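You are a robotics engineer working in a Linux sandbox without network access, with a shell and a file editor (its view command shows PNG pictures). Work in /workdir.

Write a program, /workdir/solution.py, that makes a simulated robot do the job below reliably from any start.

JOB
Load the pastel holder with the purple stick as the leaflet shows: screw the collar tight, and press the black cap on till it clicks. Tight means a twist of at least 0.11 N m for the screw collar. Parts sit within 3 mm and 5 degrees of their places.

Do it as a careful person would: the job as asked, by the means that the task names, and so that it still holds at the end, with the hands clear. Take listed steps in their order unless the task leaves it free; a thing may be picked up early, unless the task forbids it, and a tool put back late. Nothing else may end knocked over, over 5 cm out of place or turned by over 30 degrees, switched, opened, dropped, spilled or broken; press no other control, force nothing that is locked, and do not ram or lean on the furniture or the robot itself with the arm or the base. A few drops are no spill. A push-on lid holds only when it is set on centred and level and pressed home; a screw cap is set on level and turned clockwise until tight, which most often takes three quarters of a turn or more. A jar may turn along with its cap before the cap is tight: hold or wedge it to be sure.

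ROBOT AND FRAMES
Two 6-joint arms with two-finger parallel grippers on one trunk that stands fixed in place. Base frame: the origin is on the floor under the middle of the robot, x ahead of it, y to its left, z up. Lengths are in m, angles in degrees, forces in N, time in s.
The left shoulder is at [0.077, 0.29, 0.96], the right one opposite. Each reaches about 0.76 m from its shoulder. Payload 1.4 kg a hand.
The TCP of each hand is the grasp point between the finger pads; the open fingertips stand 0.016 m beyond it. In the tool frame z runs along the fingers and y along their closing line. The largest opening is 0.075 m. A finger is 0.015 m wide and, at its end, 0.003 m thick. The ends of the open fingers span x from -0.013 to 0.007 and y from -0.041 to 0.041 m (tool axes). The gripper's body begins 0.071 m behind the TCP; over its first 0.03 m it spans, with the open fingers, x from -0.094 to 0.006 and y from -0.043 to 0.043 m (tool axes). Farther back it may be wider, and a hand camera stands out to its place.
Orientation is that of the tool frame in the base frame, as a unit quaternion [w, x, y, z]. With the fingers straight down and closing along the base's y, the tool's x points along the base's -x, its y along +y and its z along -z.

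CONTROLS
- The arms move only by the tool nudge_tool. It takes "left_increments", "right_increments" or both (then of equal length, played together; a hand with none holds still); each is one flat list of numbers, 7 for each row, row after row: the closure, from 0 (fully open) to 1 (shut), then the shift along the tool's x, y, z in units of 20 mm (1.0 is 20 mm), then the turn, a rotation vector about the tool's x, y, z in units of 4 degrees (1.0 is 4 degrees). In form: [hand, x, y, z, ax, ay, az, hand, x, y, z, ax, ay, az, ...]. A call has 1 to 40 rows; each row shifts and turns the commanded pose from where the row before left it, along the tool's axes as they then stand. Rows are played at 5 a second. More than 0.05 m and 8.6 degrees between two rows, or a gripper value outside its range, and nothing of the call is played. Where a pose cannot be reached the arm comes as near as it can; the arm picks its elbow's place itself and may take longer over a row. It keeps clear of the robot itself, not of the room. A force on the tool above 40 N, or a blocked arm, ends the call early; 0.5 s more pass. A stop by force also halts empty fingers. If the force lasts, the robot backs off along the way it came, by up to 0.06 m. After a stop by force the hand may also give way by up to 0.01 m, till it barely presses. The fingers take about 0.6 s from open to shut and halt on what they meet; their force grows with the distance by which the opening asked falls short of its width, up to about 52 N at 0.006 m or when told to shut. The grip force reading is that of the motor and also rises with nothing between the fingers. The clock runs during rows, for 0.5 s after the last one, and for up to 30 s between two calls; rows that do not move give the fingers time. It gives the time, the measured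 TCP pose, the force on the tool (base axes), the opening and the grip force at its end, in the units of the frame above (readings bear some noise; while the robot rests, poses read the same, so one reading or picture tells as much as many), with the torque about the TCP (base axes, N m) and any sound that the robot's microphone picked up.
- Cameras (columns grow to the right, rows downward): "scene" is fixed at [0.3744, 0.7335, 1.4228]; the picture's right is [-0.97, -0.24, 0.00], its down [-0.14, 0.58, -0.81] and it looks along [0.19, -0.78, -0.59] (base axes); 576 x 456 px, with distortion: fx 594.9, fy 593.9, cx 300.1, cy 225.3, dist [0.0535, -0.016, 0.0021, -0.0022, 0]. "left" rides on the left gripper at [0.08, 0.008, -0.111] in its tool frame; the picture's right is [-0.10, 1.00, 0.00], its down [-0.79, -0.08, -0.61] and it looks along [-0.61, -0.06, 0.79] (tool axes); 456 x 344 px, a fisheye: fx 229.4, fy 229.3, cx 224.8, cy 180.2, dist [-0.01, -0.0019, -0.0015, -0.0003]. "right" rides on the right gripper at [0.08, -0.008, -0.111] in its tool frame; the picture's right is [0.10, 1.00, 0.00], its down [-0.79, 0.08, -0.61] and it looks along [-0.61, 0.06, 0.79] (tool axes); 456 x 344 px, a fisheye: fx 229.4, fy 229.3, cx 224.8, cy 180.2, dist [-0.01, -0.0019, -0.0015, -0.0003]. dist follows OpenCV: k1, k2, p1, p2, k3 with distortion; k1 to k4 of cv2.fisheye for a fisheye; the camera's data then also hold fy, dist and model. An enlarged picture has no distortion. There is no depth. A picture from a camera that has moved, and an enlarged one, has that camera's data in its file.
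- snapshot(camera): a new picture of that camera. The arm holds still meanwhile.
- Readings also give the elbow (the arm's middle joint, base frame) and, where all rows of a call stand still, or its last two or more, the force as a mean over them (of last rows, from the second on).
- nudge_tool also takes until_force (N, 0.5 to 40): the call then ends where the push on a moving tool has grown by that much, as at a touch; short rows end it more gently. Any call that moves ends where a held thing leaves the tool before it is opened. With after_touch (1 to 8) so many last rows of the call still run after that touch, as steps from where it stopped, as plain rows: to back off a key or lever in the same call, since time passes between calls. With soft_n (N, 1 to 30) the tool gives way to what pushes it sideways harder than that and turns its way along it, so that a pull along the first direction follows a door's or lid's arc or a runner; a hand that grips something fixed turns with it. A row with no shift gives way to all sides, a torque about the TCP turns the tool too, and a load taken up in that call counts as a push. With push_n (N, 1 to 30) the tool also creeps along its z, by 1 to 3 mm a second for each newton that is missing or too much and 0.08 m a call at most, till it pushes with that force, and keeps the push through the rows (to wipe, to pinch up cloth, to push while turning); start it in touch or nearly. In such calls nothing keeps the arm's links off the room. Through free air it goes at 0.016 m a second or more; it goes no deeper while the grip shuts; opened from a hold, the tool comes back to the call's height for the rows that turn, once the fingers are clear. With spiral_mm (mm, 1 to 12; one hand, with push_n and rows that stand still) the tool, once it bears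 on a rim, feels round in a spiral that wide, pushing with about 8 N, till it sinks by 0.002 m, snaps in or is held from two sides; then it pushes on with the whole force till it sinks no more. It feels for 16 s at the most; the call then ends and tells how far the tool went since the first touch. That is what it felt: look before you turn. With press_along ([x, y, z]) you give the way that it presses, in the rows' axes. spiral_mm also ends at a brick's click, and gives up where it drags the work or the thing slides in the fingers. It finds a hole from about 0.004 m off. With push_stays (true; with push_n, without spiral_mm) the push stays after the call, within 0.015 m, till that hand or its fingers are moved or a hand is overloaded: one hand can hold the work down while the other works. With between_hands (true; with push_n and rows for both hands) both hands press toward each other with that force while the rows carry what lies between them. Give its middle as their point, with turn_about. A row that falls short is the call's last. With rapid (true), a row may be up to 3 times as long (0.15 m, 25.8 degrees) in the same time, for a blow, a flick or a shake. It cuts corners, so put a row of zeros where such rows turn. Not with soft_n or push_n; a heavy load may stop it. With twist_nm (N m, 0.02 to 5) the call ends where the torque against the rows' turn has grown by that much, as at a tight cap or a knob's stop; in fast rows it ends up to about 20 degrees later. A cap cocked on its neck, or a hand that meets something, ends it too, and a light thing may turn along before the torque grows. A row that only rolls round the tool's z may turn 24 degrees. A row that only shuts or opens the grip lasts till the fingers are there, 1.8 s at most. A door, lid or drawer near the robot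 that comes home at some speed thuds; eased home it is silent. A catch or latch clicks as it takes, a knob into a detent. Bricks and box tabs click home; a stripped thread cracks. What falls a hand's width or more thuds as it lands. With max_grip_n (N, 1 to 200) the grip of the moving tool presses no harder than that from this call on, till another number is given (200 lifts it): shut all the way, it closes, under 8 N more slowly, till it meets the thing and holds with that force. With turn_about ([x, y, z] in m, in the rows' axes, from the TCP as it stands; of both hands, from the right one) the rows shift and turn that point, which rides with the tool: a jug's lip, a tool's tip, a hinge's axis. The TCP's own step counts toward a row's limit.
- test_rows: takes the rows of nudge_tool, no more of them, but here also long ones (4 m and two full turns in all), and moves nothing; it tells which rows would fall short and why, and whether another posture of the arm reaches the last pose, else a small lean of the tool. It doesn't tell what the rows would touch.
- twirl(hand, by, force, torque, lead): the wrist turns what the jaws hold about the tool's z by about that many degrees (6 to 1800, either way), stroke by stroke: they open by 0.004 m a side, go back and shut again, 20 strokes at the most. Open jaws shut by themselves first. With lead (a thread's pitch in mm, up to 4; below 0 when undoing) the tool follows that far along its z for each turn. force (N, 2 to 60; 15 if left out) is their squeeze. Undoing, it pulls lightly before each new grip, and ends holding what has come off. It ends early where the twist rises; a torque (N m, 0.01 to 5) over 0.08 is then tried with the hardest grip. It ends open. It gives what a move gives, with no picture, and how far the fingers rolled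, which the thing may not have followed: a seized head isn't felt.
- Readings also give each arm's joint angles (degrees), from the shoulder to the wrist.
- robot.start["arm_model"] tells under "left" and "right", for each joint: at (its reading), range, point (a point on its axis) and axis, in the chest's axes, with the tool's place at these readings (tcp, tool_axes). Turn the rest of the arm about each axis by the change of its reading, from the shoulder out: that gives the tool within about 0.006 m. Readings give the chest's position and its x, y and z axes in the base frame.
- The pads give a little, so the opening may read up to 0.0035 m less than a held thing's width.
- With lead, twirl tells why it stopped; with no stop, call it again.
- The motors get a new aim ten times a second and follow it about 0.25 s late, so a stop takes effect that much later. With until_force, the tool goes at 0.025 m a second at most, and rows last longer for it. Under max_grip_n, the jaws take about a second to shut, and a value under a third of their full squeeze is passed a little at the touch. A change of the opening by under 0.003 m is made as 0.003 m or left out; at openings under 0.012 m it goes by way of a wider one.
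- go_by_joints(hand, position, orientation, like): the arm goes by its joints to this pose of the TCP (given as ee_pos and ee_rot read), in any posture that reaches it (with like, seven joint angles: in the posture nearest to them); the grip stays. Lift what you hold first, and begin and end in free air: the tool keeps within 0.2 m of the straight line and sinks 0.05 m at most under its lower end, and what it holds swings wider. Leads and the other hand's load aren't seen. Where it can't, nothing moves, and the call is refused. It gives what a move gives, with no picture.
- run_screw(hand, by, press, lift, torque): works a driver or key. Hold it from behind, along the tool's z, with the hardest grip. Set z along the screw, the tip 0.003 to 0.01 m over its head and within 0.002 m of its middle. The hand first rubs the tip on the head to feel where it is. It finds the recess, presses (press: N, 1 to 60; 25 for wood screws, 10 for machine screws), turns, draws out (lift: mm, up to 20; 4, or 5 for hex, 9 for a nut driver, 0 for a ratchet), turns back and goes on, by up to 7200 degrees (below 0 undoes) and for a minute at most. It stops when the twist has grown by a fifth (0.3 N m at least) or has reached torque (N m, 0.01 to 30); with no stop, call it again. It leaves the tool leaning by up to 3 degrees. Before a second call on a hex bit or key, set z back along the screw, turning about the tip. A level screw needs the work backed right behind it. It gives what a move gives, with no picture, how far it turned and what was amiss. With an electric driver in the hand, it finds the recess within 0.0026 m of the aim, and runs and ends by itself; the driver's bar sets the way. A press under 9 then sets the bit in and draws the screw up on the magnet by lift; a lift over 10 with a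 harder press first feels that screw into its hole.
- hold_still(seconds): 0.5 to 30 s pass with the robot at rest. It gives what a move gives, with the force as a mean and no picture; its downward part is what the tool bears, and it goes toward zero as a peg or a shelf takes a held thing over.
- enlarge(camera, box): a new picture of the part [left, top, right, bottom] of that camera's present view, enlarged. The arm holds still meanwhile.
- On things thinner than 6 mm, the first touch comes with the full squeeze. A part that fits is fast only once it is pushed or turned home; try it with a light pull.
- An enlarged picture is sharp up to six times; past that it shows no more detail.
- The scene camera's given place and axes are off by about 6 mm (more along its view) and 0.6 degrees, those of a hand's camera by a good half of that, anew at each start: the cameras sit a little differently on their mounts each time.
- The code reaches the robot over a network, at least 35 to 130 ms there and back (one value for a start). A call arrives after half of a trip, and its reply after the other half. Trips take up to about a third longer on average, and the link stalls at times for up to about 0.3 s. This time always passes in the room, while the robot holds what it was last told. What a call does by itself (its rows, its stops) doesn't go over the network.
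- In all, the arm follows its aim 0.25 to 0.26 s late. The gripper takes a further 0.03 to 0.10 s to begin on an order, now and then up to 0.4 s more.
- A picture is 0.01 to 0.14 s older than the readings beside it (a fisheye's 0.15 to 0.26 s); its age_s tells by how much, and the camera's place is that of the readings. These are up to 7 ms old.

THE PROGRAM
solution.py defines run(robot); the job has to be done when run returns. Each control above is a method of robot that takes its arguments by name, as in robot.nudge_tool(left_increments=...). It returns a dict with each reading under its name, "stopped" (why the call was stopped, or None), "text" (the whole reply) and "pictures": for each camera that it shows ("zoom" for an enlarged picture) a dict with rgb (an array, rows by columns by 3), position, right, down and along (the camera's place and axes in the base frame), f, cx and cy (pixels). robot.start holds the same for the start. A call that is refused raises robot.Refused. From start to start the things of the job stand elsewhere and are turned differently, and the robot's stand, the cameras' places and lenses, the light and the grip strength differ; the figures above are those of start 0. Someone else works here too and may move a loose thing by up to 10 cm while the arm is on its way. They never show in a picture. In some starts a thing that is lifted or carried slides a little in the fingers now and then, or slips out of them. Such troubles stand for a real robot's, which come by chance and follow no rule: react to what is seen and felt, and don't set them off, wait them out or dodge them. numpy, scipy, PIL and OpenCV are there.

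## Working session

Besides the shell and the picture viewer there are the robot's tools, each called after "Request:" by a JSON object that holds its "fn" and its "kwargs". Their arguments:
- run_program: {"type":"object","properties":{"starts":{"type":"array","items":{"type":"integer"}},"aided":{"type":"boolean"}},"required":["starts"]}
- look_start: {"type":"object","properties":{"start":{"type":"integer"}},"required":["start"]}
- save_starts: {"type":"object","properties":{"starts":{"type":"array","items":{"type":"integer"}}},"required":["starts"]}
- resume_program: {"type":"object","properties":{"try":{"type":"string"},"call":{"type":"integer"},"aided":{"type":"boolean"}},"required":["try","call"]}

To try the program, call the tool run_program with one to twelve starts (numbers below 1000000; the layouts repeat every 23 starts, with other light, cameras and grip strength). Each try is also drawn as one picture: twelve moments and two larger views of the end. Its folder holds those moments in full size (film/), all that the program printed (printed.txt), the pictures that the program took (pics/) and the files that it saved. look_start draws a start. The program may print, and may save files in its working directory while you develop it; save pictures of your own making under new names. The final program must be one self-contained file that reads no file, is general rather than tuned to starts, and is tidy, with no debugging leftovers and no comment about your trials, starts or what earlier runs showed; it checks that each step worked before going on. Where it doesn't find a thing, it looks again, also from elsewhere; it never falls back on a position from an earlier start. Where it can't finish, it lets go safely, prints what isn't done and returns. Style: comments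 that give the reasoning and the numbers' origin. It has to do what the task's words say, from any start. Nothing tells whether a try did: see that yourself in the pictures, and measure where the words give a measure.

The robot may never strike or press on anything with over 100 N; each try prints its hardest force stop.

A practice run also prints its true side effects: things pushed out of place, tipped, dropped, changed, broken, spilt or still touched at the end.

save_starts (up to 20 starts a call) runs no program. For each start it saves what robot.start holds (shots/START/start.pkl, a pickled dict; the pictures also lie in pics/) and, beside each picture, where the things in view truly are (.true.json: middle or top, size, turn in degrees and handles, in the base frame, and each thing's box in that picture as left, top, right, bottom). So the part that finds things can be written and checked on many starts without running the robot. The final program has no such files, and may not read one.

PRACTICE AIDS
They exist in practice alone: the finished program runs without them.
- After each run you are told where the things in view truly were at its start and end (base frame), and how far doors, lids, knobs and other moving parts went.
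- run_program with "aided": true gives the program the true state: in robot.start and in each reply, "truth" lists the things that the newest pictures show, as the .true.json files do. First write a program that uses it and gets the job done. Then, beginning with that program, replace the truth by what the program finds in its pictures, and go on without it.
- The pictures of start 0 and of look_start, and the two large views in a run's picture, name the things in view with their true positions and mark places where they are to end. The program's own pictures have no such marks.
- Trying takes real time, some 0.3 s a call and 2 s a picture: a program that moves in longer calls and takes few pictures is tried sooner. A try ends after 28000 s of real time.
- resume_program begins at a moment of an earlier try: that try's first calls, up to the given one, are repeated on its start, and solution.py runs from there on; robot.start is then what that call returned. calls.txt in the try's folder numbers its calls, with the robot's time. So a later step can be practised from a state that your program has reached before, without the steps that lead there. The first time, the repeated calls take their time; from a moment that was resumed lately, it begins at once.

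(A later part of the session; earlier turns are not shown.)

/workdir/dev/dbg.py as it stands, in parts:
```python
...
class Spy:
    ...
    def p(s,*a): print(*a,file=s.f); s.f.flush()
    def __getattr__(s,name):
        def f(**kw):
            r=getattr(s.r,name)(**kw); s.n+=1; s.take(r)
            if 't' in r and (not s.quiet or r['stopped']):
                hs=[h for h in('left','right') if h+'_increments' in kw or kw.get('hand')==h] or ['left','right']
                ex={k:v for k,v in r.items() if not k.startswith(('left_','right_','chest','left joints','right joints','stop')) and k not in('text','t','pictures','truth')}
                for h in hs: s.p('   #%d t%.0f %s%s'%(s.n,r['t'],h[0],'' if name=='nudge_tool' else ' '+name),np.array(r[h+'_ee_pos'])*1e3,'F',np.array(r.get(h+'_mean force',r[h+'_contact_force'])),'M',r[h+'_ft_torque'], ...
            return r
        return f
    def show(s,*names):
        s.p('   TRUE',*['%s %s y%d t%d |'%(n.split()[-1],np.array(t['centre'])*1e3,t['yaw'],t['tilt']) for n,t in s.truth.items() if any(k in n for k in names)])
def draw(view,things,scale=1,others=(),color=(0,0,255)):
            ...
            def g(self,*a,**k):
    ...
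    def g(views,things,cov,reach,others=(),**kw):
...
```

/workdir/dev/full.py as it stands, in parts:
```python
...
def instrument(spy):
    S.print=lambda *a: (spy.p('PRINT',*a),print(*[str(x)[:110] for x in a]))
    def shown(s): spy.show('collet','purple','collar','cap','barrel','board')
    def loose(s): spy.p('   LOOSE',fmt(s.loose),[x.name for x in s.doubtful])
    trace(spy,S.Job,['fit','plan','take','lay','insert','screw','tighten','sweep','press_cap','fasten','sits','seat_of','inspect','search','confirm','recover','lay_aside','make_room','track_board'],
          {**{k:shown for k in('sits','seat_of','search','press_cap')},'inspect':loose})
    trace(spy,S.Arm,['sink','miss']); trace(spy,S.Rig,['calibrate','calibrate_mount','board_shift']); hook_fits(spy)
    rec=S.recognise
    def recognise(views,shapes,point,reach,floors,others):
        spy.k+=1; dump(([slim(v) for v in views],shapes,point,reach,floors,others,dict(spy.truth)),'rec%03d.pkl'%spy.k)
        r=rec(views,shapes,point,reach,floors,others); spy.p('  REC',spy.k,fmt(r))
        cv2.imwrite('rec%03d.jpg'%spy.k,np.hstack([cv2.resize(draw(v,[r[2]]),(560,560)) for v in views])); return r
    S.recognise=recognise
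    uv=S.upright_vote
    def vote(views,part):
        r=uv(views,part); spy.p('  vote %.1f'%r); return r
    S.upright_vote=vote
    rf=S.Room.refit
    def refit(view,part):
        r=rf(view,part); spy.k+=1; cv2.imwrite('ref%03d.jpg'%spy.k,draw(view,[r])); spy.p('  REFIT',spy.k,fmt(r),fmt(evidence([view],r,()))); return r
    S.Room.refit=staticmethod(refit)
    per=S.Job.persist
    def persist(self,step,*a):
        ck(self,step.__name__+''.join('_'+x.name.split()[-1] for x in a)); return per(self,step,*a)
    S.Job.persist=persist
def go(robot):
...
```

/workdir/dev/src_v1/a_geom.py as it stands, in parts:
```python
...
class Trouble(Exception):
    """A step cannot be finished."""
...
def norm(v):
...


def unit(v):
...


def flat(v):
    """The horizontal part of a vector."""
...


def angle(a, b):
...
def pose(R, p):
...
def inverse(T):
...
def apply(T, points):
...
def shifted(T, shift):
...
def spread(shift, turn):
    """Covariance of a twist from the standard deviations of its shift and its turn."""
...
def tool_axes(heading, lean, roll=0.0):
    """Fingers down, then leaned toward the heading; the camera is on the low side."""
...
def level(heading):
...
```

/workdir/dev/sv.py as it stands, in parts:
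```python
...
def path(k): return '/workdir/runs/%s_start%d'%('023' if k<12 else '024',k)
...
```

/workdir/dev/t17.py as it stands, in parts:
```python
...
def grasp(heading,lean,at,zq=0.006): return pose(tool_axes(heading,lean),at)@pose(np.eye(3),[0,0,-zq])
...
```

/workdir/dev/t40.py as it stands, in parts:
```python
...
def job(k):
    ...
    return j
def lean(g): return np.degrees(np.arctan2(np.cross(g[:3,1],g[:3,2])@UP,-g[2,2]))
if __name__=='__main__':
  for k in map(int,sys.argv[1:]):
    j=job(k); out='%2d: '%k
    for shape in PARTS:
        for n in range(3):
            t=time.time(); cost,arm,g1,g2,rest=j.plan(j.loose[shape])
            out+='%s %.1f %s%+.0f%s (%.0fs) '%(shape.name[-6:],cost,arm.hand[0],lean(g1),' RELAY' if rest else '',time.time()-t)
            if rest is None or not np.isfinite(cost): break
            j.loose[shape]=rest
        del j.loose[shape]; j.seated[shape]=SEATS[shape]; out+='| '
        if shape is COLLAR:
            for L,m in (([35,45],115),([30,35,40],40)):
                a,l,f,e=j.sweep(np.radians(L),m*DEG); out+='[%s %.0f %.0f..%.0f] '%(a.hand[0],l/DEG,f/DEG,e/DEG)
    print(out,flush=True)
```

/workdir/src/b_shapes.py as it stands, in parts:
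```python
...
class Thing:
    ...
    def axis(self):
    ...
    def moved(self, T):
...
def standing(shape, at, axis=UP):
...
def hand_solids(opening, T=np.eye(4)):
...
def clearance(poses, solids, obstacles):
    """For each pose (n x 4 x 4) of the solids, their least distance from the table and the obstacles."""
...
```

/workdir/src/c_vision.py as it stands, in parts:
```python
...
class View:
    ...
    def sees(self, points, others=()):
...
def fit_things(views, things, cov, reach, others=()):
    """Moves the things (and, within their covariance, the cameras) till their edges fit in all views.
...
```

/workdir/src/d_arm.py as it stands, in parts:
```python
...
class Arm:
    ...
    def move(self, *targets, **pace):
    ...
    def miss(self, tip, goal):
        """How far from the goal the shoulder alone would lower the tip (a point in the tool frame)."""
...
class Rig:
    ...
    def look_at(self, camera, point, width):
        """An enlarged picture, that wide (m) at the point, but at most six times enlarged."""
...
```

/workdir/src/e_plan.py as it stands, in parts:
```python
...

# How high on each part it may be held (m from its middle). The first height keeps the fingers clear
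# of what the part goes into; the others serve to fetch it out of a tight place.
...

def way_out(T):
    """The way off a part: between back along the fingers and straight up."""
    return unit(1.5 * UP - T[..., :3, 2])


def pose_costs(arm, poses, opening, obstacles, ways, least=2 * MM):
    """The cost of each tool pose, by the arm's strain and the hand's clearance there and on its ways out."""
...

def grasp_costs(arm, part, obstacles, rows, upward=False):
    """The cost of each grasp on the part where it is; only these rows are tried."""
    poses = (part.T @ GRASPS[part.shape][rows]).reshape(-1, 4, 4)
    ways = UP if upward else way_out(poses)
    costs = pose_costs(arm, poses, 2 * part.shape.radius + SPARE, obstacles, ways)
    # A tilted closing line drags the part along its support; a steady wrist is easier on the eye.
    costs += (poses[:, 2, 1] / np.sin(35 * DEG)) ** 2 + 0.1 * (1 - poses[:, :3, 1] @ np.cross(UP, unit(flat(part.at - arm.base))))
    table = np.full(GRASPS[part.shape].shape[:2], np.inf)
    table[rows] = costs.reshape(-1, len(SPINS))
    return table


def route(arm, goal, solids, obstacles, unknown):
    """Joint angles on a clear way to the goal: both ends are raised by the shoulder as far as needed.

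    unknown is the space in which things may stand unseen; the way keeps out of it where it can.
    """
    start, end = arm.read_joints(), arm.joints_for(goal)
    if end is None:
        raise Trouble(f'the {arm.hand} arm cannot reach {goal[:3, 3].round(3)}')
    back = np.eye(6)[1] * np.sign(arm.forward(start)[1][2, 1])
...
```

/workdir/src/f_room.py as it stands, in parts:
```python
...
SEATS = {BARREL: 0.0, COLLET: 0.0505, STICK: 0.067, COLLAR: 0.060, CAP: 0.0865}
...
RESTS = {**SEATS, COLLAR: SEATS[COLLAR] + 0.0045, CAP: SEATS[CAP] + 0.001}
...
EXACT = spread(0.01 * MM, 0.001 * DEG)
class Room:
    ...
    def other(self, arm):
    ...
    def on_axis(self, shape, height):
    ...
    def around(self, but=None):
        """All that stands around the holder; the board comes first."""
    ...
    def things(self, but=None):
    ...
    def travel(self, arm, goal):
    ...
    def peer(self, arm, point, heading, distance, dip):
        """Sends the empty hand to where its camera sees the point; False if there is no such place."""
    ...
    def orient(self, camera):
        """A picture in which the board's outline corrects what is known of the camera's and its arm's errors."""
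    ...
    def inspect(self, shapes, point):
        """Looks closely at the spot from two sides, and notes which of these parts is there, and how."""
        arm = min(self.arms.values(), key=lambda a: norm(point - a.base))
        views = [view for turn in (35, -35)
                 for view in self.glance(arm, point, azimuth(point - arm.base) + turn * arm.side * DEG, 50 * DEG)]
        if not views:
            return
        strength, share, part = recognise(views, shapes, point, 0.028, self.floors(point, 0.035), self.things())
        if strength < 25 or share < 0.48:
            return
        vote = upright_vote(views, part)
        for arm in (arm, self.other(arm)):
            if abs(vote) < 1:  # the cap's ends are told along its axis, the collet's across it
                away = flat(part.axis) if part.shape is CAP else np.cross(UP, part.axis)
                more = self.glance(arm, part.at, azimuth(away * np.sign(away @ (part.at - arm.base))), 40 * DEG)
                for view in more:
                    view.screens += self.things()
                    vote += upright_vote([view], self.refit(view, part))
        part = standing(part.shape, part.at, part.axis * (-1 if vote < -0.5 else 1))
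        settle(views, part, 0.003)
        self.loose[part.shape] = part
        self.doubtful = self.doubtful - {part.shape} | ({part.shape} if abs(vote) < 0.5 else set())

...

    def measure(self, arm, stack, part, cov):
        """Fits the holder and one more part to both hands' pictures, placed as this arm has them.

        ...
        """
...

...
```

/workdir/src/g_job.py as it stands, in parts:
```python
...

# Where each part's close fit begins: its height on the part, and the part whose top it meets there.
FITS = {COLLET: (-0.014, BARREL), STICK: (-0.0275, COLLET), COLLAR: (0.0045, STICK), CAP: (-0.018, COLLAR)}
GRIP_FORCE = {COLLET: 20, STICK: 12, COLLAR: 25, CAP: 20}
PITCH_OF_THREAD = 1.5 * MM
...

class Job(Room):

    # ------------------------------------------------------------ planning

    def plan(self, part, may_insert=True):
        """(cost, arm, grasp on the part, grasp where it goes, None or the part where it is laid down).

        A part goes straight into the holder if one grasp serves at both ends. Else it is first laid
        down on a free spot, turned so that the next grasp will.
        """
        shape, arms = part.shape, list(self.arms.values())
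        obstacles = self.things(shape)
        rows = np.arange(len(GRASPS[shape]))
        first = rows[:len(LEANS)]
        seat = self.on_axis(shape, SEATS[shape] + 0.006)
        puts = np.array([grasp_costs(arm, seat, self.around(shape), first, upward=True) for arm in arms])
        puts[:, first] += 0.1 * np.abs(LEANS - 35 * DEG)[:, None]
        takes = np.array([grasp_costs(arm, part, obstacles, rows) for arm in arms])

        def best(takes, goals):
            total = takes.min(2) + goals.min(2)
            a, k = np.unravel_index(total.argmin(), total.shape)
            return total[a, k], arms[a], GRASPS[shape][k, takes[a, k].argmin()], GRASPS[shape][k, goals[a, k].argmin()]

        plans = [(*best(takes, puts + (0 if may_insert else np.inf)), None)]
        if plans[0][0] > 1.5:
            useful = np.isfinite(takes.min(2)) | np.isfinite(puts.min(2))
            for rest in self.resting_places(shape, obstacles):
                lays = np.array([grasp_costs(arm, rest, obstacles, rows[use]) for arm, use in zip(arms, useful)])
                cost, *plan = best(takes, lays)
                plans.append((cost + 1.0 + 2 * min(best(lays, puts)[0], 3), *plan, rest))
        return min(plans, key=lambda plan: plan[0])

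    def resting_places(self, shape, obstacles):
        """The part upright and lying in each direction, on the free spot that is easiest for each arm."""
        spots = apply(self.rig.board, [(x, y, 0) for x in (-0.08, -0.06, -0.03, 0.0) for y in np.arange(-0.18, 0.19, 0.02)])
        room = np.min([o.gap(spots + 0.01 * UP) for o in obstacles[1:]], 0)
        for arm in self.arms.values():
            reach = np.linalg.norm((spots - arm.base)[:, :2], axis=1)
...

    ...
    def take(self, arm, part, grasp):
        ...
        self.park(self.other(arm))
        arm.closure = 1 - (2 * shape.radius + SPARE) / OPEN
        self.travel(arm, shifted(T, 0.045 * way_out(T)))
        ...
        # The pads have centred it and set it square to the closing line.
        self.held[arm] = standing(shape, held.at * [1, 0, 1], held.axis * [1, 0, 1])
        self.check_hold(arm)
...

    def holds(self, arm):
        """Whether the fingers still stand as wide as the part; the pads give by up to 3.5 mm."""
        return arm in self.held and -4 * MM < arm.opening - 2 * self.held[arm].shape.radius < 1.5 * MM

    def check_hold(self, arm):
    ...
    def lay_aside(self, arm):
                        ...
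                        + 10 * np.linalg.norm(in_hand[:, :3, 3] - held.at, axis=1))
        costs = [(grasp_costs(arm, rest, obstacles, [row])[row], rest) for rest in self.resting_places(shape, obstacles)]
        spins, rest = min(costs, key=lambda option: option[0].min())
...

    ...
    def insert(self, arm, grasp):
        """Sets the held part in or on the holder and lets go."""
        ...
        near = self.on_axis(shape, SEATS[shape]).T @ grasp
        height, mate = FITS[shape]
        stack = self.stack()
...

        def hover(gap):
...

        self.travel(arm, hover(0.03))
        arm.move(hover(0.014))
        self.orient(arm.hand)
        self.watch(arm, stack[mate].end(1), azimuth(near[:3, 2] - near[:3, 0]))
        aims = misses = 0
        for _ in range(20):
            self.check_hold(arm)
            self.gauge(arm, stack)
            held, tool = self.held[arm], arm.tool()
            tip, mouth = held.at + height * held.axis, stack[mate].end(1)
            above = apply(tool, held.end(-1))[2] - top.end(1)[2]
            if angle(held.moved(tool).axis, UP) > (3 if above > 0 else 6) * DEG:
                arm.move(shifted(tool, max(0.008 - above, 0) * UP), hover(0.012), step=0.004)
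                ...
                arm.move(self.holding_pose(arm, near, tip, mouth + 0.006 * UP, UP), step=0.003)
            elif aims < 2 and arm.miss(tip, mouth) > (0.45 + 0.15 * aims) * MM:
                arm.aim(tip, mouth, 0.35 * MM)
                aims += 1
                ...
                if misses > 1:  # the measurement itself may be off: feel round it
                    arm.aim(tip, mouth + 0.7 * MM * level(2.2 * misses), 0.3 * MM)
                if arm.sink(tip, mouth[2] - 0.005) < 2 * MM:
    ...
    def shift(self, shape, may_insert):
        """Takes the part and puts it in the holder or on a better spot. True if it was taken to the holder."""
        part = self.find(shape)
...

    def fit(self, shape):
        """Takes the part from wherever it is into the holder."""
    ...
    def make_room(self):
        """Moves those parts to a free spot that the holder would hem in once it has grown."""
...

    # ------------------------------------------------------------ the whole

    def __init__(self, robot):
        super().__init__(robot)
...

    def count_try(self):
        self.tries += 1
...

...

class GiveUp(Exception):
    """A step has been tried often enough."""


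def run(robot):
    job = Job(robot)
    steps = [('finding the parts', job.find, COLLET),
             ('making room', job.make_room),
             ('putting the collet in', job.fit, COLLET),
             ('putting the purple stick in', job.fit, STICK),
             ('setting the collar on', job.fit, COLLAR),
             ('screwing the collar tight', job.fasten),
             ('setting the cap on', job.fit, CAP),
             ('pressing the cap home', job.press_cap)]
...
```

View /workdir/dev/out/m.png

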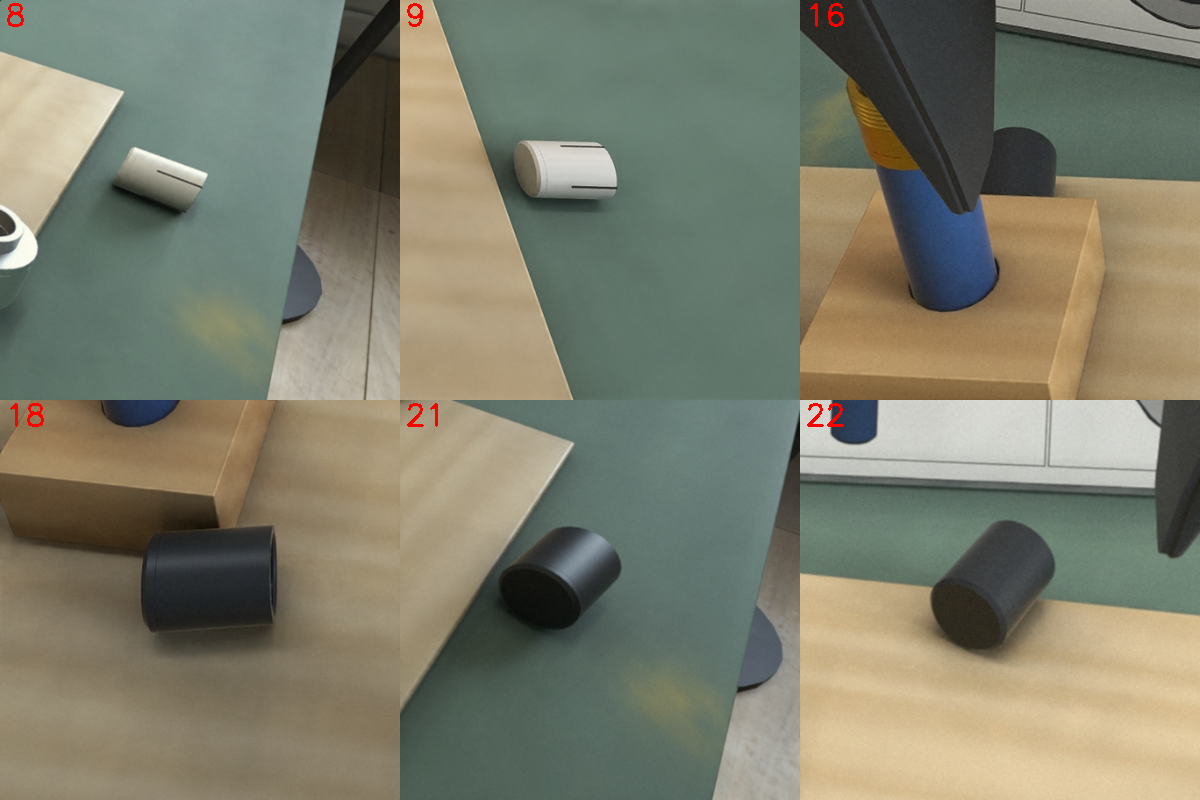

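```bash
cd /workdir; cat > dev/ed.py <<'E'
def sub(fn,a,b,n=1):
    fn='/workdir/'+fn; s=open(fn).read(); assert s.count(a)>=1,(fn,a); assert n!=1 or s.count(a)==1,(fn,a,s.count(a)); open(fn,'w').write(s.replace(a,b))
def cut(fn,a,b,new):
    "replace from a (included) up to b (excluded)"
    fn='/workdir/'+fn; s=open(fn).read(); assert s.count(a)==1,(a,s.count(a)); i=s.index(a); k=s.index(b,i+1) if b else len(s); open(fn,'w').write(s[:i]+new+s[k:])
E
cd dev; python - <<'E'
from ed import *
cut('src/e_plan.py','# How high on each part','def way_out','''# How high on each part its wall may be held (m from its middle); the first height is the best.
HOLD_HEIGHTS = {COLLET: (0.008, -0.006), STICK: (0.016, -0.016), COLLAR: (-0.002, -0.010), CAP: (0.002, 0.012, -0.012)}
PAD = 0.008       # the part's axis passes this far beyond the TCP, half way to the fingertips
SHALLOW = 0.012   # or this far, where the fingertips have no room beside it
SPARE = 0.018     # the fingers come with this much more opening than the part is wide
LEANS = np.radians(np.arange(-135, 136, 7.5))
SPINS = np.radians(np.arange(0, 360, 10))


def grasp_pose(height, lean, spin, depth=PAD):
    """The tool in the part's frame."""
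    return pose(tool_axes(spin, lean), height * UP) @ pose(np.eye(3), -depth * UP)


def span(shape, grasp):
    """How wide the part is between the fingers."""
    return 2 * np.where(np.abs(grasp[..., 2, 1]) > 0.7, shape.half, shape.radius)


def grasp_table(shape):
    """A row of grasps is one way to hold the part; along it the hand goes round the part's axis.

    Also gives each row a cost for a less sure hold. The last rows pinch the part's ends, high
    enough to have the rim of an open end on the pad.
    """
    rows = [(grasp_pose(height, lean, 0, depth), 0.4 * (k > 0) + 0.4 * (depth > PAD))
            for k, height in enumerate(HOLD_HEIGHTS[shape]) for depth in (PAD, SHALLOW) for lean in LEANS]
    rows += [(grasp_pose(0, 90 * DEG, 0, shape.radius + 0.001) @ pose(rot(roll * UP), np.zeros(3)), 0.5)
             for roll in (-90 * DEG, 90 * DEG)]
    return (np.array([[pose(rot(spin * UP), np.zeros(3)) @ grasp for spin in SPINS] for grasp, _ in rows]),
            np.array([cost for _, cost in rows]))


GRASPS, HOLD_COSTS = ({shape: grasp_table(shape)[k] for shape in HOLD_HEIGHTS} for k in (0, 1))


''')
cut('src/e_plan.py','def grasp_costs','def route','''def grasp_costs(arm, part, obstacles, rows, upward=False):
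    """The cost of each grasp on the part where it is; only the rows that are marked are tried."""
    grasps = GRASPS[part.shape]
    table, widths = np.full(grasps.shape[:2], np.inf), span(part.shape, grasps)
    for width in np.unique(widths[rows]):
        chosen = rows[:, None] & (widths == width)
        poses = part.T @ grasps[chosen]
        costs = pose_costs(arm, poses, width + SPARE, obstacles, UP if upward else way_out(poses))
        # A tilted closing line drags the part along its support. Across the arm it is placed best.
        across = np.cross(UP, unit(flat(part.at - arm.base)))
        table[chosen] = costs + (poses[:, 2, 1] / np.sin(35 * DEG)) ** 2 + 0.1 * (1 - poses[:, :3, 1] @ across)
    return table


''')
cut('src/g_job.py','    def plan(self','    def resting_places','''    def plan(self, part, may_insert=True):
        """(cost, arm, grasp on the part, grasp where it goes, None or the part where it is laid down).

        A part goes straight into the holder if one grasp serves at both ends. Else it is first laid
        down on a free spot, turned so that the next grasp will.
        """
        shape, arms = part.shape, list(self.arms.values())
        obstacles, grasps = self.things(shape), GRASPS[shape]
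        # To go in, a hold must keep the shut fingers off the holder till the part is 4 mm from its seat.
        seat = self.on_axis(shape, RESTS[shape] + 0.004)
        under = [self.on_axis(s, SEATS[s]) for s in (BARREL, *PARTS[:PARTS.index(shape)])]
        fitting = ((clearance(seat.T @ grasps[:, 0], hand_solids(2 * shape.radius), under) > 1.5 * MM)
                   & (np.abs(grasps[:, 0, 2, 1]) < 0.7))
        puts = np.array([grasp_costs(arm, seat, self.around(shape), fitting, upward=True) for arm in arms])
        # With the camera on the low side and the hand leaning by 35 degrees, it sees the fit best.
        puts += 0.1 * np.abs(np.arctan2(-grasps[..., 2, 0], -grasps[..., 2, 2]) - 35 * DEG)
        takes = np.array([grasp_costs(arm, part, obstacles, np.ones(len(grasps), bool)) for arm in arms])

        def best(takes, goals):
            total = takes.min(2) + goals.min(2) + HOLD_COSTS[shape]
            a, k = np.unravel_index(total.argmin(), total.shape)
            return total[a, k], arms[a], grasps[k, takes[a, k].argmin()], grasps[k, goals[a, k].argmin()]

        plans = [(*best(takes, puts + (0 if may_insert else np.inf)), None)]
        if plans[0][0] > 1.8:
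            useful = np.isfinite(takes.min(2)) | np.isfinite(puts.min(2))
            for rest in self.resting_places(shape, obstacles):
                lays = np.array([grasp_costs(arm, rest, obstacles, rows) for arm, rows in zip(arms, useful)])
                cost, *plan = best(takes, lays)
                rolls = 0.3 * (rest.axis[2] < 0.5)
                plans.append((cost + 1.0 + rolls + 2 * min(best(lays, puts)[0], 3), *plan, rest))
        return min(plans, key=lambda plan: plan[0])

''')
sub('src/g_job.py','''        costs = [(grasp_costs(arm, rest, obstacles, [row])[row], rest) for rest''','''        costs = [(grasp_costs(arm, rest, obstacles, np.arange(len(in_hand)) == row)[row], rest)
                 for rest''')
sub('src/g_job.py','arm.closure = 1 - (2 * shape.radius + SPARE) / OPEN','arm.closure = 1 - (span(shape, grasp) + SPARE) / OPEN')
sub('src/g_job.py','''        self.held[arm] = standing(shape, held.at * [1, 0, 1], held.axis * [1, 0, 1])''','''        square = np.array([1, 0, 1]) if abs(held.axis[1]) < 0.7 else np.array([0, 1, 0])
        self.held[arm] = standing(shape, held.at * [1, 0, 1], held.axis * square)''')
sub('src/g_job.py','''        return arm in self.held and -4 * MM < arm.opening - 2 * self.held[arm].shape.radius < 1.5 * MM''',
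'''        part = self.held.get(arm)
        return part is not None and -4 * MM < arm.opening - span(part.shape, inverse(part.T)) < 1.5 * MM''')
cut('dev/t40.py','def lean(g)',None,'''def lean(g):
    i=inverse(g); return ('END' if abs(g[2,1])>.7 else '%+.0f h%.0f d%.0f'%(np.degrees(np.arctan2(-g[2,0],-g[2,2])),apply(g,np.array([0,0,-(g[:2,3]@g[:2,2])/max(g[:2,2]@g[:2,2],1e-9)]))[2]*1e3,-(g[:2,3]@g[:2,2])/max(g[:2,2]@g[:2,2],1e-9)*1e3))
def sim(j,k):
    out=['%2d: '%k]
    def step(shape,may):
        t=time.time(); cost,arm,g1,g2,rest=j.plan(j.loose[shape],may)
        out[0]+='%s %.1f %s%s%s (%.0fs) '%(shape.name[-6:],cost,arm.hand[0],lean(g1),(' RELAY'+str((rest.axis*10).round().astype(int))) if rest else '',time.time()-t)
        if rest is None or not np.isfinite(cost): return False
        j.loose[shape]=rest; return True
    j.shift=lambda s,m: (step(s,m),out.__setitem__(0,out[0]+'EARLY| '))
    j.make_room()
    for shape in PARTS:
        for n in range(3):
            if not step(shape,True): break
        del j.loose[shape]; j.seated[shape]=SEATS[shape]; out[0]+='| '
    print(out[0],flush=True)
if __name__=='__main__':
  for k in map(int,sys.argv[1:]): sim(job(k),k)
''')
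E
(python t40.py 0 1 2 3 4 5 6 7 8 9 10 11 > /tmp/a.txt &  python t40.py 12 13 14 15 16 17 18 19 20 21 22 > /tmp/b.txt; wait); cat /tmp/a.txt /tmp/b.txt
```

```text
 0: collet 0.4 l+45 h8 d12 (1s) |  stick 0.0 l+45 h16 d8 (1s) | collar 0.2 l+60 h-2 d8 (1s) | cap 0.9 l+90 h2 d8 (2s) | 
 1: collet 0.4 r+38 h8 d12 (2s) |  stick 0.0 l+38 h16 d8 (2s) | collar 0.2 l+15 h-2 d8 (3s) | cap 0.9 l-45 h2 d12 (2s) | 
 2: collet 0.4 r+38 h8 d12 (1s) |  stick 0.0 r+38 h16 d8 (2s) | collar 0.2 r+30 h-2 d8 (2s) | cap 0.5 r+90 h2 d8 (1s) | 
 3: collet 0.4 r+38 h8 d12 (1s) |  stick 0.0 l+38 h16 d8 (2s) | collar 0.2 l+30 h-2 d8 (2s) | cap 0.9 r+60 h2 d8 (2s) | 
 4: collet 0.4 r+45 h8 d12 (1s) |  stick 0.0 l+38 h16 d8 (2s) | collar 1.6 r+135 h-2 d8 RELAY[10  0  0] (8s) collar 0.1 r+82 h-2 d8 (1s) | cap 0.3 r+90 h2 d8 (1s) | 
 5: collet 0.4 r+38 h8 d12 (2s) |  stick 0.0 l+38 h16 d8 (1s) | collar 0.3 r+45 h-2 d8 (1s) | cap 0.9 r+90 h-12 d8 (2s) | 
 6: collet 0.4 r+38 h8 d12 (2s) |  stick 0.0 r+38 h16 d8 (2s) | collar 0.2 r+38 h-2 d8 (1s) | cap 0.8 r-60 h2 d8 (1s) | 
 7: collet 0.4 r+38 h8 d12 (1s) |  stick 0.0 r+38 h16 d8 (3s) | collar 0.2 r+38 h-2 d8 (1s) | cap 0.5 r+68 h2 d8 (2s) | 
 8: collet 1.7 r-45 h8 d12 (1s) |  stick 0.0 l+45 h16 d8 (2s) | collar 0.3 l+45 h-2 d8 (2s) | cap 0.7 r+90 h2 d12 (1s) | 
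 9: collet 0.7 r+82 h8 d12 (1s) |  stick 0.0 l+38 h16 d8 (3s) | collar 0.2 l+30 h-2 d8 (3s) | cap 1.2 r+90 h2 d12 (1s) | 
10: collet 0.4 r+38 h8 d12 (2s) |  stick 0.0 l+38 h16 d8 (3s) | collar 0.2 l+38 h-2 d8 (2s) | cap 1.1 r-53 h2 d8 (2s) | 
11: collet 0.3 r-7 h8 d8 (2s) |  stick 0.0 r+38 h16 d8 (2s) | collar 0.2 r+15 h-2 d8 (2s) | cap 0.4 r+60 h2 d8 (2s) | 
12: collet 0.4 r+45 h8 d12 (1s) |  stick 0.0 l+38 h16 d8 (2s) | collar 0.2 l+30 h-2 d8 (2s) | cap 0.4 l+60 h2 d8 (2s) | 
13: collet 0.4 l+38 h8 d12 (2s) |  stick 0.0 l+38 h16 d8 (1s) | collar 0.3 r+45 h-2 d8 (1s) | cap 0.6 l-45 h2 d8 (2s) | 
14: collet 0.4 r+38 h8 d12 (2s) |  stick 0.0 l+38 h16 d8 (2s) | collar 0.2 l+23 h-2 d8 (3s) | cap 0.7 l-53 h2 d8 (2s) | 
15: collet 0.4 r+38 h8 d12 (1s) |  stick 0.0 r+38 h16 d8 (3s) | collar 0.2 r+30 h-2 d8 (2s) | cap 0.3 r+82 h2 d8 (1s) | 
16: cap 2.4 l+105 h2 d12 RELAY[10  0  0] (13s) EARLY| collet 0.4 l+38 h8 d12 (2s) |  stick 0.0 l+38 h16 d8 (2s) | collar 0.0 l+45 h-2 d8 (3s) | cap 0.1 r+82 h2 d8 (2s) | 
17: collet 0.4 r+38 h8 d12 (1s) |  stick 0.0 l+38 h16 d8 (2s) | collar 0.2 r+30 h-2 d8 (2s) | cap 0.6 r-60 h2 d8 (2s) | 
18: collet 0.4 r+38 h8 d12 (2s) |  stick 0.0 r+38 h16 d8 (3s) | collar 0.2 r+38 h-2 d8 (2s) | cap 2.3 rEND RELAY[ 0 10  0] (8s) cap 0.2 r+82 h2 d8 (2s) | 
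19: collet 0.4 r+38 h8 d12 (2s) |  stick 0.0 l+45 h16 d8 (2s) | collar 0.2 r+38 h-2 d8 (2s) | cap 0.2 r+82 h2 d8 (2s) | 
20: collet 0.4 l+45 h8 d12 (2s) |  stick 0.0 l+45 h16 d8 (1s) | collar 0.2 r+45 h-2 d8 (1s) | cap 0.3 r+90 h2 d8 (2s) | 
21: collet 0.4 r+45 h8 d12 (1s) |  stick 0.0 l+45 h16 d8 (2s) | collar 0.3 r+45 h-2 d8 (2s) | cap 0.7 r+82 h2 d12 (2s) | 
22: collet 0.4 r+38 h8 d12 (2s) |  stick 0.0 l+30 h16 d8 (2s) | collar 0.2 l+30 h-2 d8 (3s) | cap 1.1 l-45 h2 d12 (2s) | 
```

```bash
cd /workdir/dev; python - <<'E'
from ed import *
sub('src/g_job.py','''till the part is 4 mm from its seat.
        seat = self.on_axis(shape, RESTS[shape] + 0.004)''','''till the part is 7 mm from its seat.
        seat = self.on_axis(shape, RESTS[shape] + 0.007)''')
cut('src/f_room.py','    def measure(self',None,'''    def measure(self, arm, stack, guesses):
        """Fits the holder and one more part to both hands' pictures, placed as this arm has them.

        The guesses (part, covariance) are tried till one fits well. Returns the share of the
        part's edges that were met, and the part; a true fit meets over 0.5, a false one under 0.35.
        """
        low, high = stack[BARREL].end(1) - 0.025 * UP, max((part.end(1) for part, _ in guesses), key=lambda p: p[2])
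        views = [self.rig.look_at(a.hand, (low + high) / 2, high[2] - low[2] + 0.025) for a in (arm, self.other(arm))]
        views[0].cov = EXACT
        views[1].cov = views[1].cov + spread(2 * MM, 0.3 * DEG)
        # The parts stray together with the barrel's foot, and each a little within its play.
        foot = stack[BARREL].end(-1)
        ride = np.vstack([np.block([[np.eye(3), np.cross(np.eye(3), t.at - foot).T], [np.zeros((3, 3)), np.eye(3)]])
                          for t in stack.values()])
        play = [spread(0.3 * MM, (1.5 if shape is STICK else 0.5) * DEG) for shape in stack]
        stack_cov = ride @ spread(3 * MM, 1.0 * DEG) @ ride.T + block_diag(*play)
        movers = [*stack.values(), *views]
        before, fits = [m.T for m in movers], []
        for part, cov in guesses:
            for mover, T in zip(movers, before):
                mover.T = T
            share = fit_things(views, [part, *stack.values()], block_diag(cov, stack_cov), 0.01)[0]
            fits.append((share, part, [m.T for m in movers]))
            if share > 0.5:
                break
        share, part, after = max(fits, key=lambda fit: fit[0])
        for mover, T in zip(movers, after if share > 0.38 else before):
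            mover.T = T
        return share, part

    def gauge(self, arm, stack):
        """Measures the held part, which may have slid down in the fingers, and the holder's parts under it."""
        tool = arm.tool()
        R = block_diag(tool[:3, :3], tool[:3, :3])
        guesses = [(self.held[arm].moved(shifted(tool, -slide * MM * UP)),
                    R @ spread(np.array([shift, 0.7, shift]) * MM, np.array([1, tilt, 1]) * DEG) @ R.T)
                   for slide, shift, tilt in ((0, 2, 4), (6, 4, 6), (12, 4, 6), (18, 4, 6), (0, 5, 12))]
        share, part = self.measure(arm, stack, guesses)
        if share > 0.38:
            self.held[arm] = part.moved(inverse(tool))
        return share > 0.38

    def seat_of(self, shape):
        """The part as it sits on the holder and its height over the barrel; (None, None) if it is not there."""
        stack = {s: thing for s, thing in self.stack().items() if s is not shape}
        height = self.seated.get(shape, RESTS[shape])
        part = self.on_axis(shape, height)
        arms = sorted(self.arms.values(), key=lambda a: norm(a.tool()[:3, 3] - part.at))
        for arm in arms:
            lens = self.rig.lens(arm.hand)
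            if norm(lens.eye - part.at) > 0.28 or not lens.sees(np.array([part.end(-1), part.end(1)])).all():
                self.peer(arm, part.at, -arm.side * 45 * DEG, 0.22, 25 * DEG)
                self.orient(arm.hand)
        guesses = [(self.on_axis(shape, height + higher * MM), spread(3 * MM, tilt * DEG))
                   for higher, tilt in ((0, 3), (8, 8), (16, 8))]
        share, part = self.measure(arms[0], stack, guesses)
        height = (part.at - stack[BARREL].at) @ stack[BARREL].axis
        return (part, height) if share > 0.4 and height > SEATS[shape] - 3 * MM else (None, None)
''')
sub('src/g_job.py','''        self.travel(arm, hover(0.03))
        arm.move(hover(0.014))
        self.orient(arm.hand)''','''        self.travel(arm, hover(0.028))
        self.orient(arm.hand)''')
sub('src/g_job.py','''        aims = misses = 0
        for _ in range(20):
            self.check_hold(arm)
            self.gauge(arm, stack)
''','''        aims = misses = unseen = 0
        for _ in range(20):
            self.check_hold(arm)
            unseen = 0 if self.gauge(arm, stack) else unseen + 1
            if unseen > 1:
                raise Trouble(f'the {shape.name} is not seen as it should be in the fingers')
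''')
sub('src/g_job.py','''            if angle(held.moved(tool).axis, UP) > (3 if above > 0 else 6) * DEG:''','''            if above > 0.02 or angle(held.moved(tool).axis, UP) > (3 if above > 0 else 6) * DEG:''')
sub('src/g_job.py','''            elif aims < 2 and arm.miss(tip, mouth) > (0.45 + 0.15 * aims) * MM:
                arm.aim(tip, mouth, 0.35 * MM)''','''            elif aims < 2 and arm.miss(tip, mouth) > (1.2 + 0.4 * aims) * play:
                arm.aim(tip, mouth, play)''')
sub('src/g_job.py','''0.7 * MM * level(2.2 * misses), 0.3 * MM)''','''1.5 * play * level(2.2 * misses), 0.35 * MM)''')
sub('src/g_job.py','height, mate = FITS[shape]','height, mate, play = FITS[shape]')
cut('src/g_job.py',"# Where each part's close fit",'GRIP_FORCE','''# Where each part's close fit begins: its height on the part, the part whose top it meets there,
# and how nearly it is aimed at that: about half of what the gap and the chamfers allow.
FITS = {COLLET: (-0.014, BARREL, 0.7 * MM), STICK: (-0.0275, COLLET, 0.6 * MM),
        COLLAR: (0.0045, STICK, 0.45 * MM), CAP: (-0.018, COLLAR, 0.5 * MM)}
''')
sub('src/f_room.py','''        part = standing(part.shape, part.at, part.axis * (-1 if vote < -0.5 else 1))
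''','''        if part.shape is STICK:  # its ends are alike: the higher one, or the nearer, is easier to take
            vote = np.sign(part.axis @ (UP - 0.3 * unit(flat(part.at - arm.base))))
        part = standing(part.shape, part.at, part.axis * (-1 if vote < -0.5 else 1))
''')
cut('src/g_job.py','    # ------------------------------------------------------------ the whole','    def count_try','''    # ------------------------------------------------------------ the whole

''')
sub('src/g_job.py','''class Job(Room):

''','''class GiveUp(Exception):
    """A step has been tried often enough."""


class Job(Room):
    """The steps of the job."""

    def __init__(self, robot):
        super().__init__(robot)
        self.offered = set()  # the parts that were last taken to the holder
        self.tries = 0

''')
sub('src/g_job.py','''class GiveUp(Exception):
    """A step has been tried often enough."""


def run''','''def run''')
sub('src/g_job.py','''        """Takes the part and puts it in the holder or on a better spot. True if it was taken to the holder."""''','''        """Takes the part and puts it in the holder or on a better spot."""''')
sub('dev/dbg.py','''                return r
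            return g
        setattr''','''                return r
            g.__name__=n
            return g
        setattr''')
sub('dev/full.py',"'recover','lay_aside'","'recover','gauge','lay_aside'")
E
cd ..; cat > solution.py <<'E'
import sys; sys.path.insert(0,'/workdir/dev')
from full import *
def run(robot): go(robot)
E
cp solution.py dev/sol_full.py; cd dev; python t40.py 3 8 9
```

```text
 3: collet 0.0 r+38 h8 d8 (2s) |  stick 0.0 l+38 h16 d8 (3s) | collar 0.2 l+30 h-2 d8 (2s) | cap 0.9 r+60 h2 d8 (2s) | 
 8: collet 1.7 r-45 h8 d12 (1s) |  stick 0.0 l+45 h16 d8 (2s) | collar 0.3 l+45 h-2 d8 (2s) | cap 0.7 r+90 h2 d12 (1s) | 
 9: collet 0.7 r+82 h8 d12 (1s) |  stick 0.0 l+38 h16 d8 (3s) | collar 0.2 l+30 h-2 d8 (3s) | cap 1.2 r+90 h2 d12 (1s) | 
```

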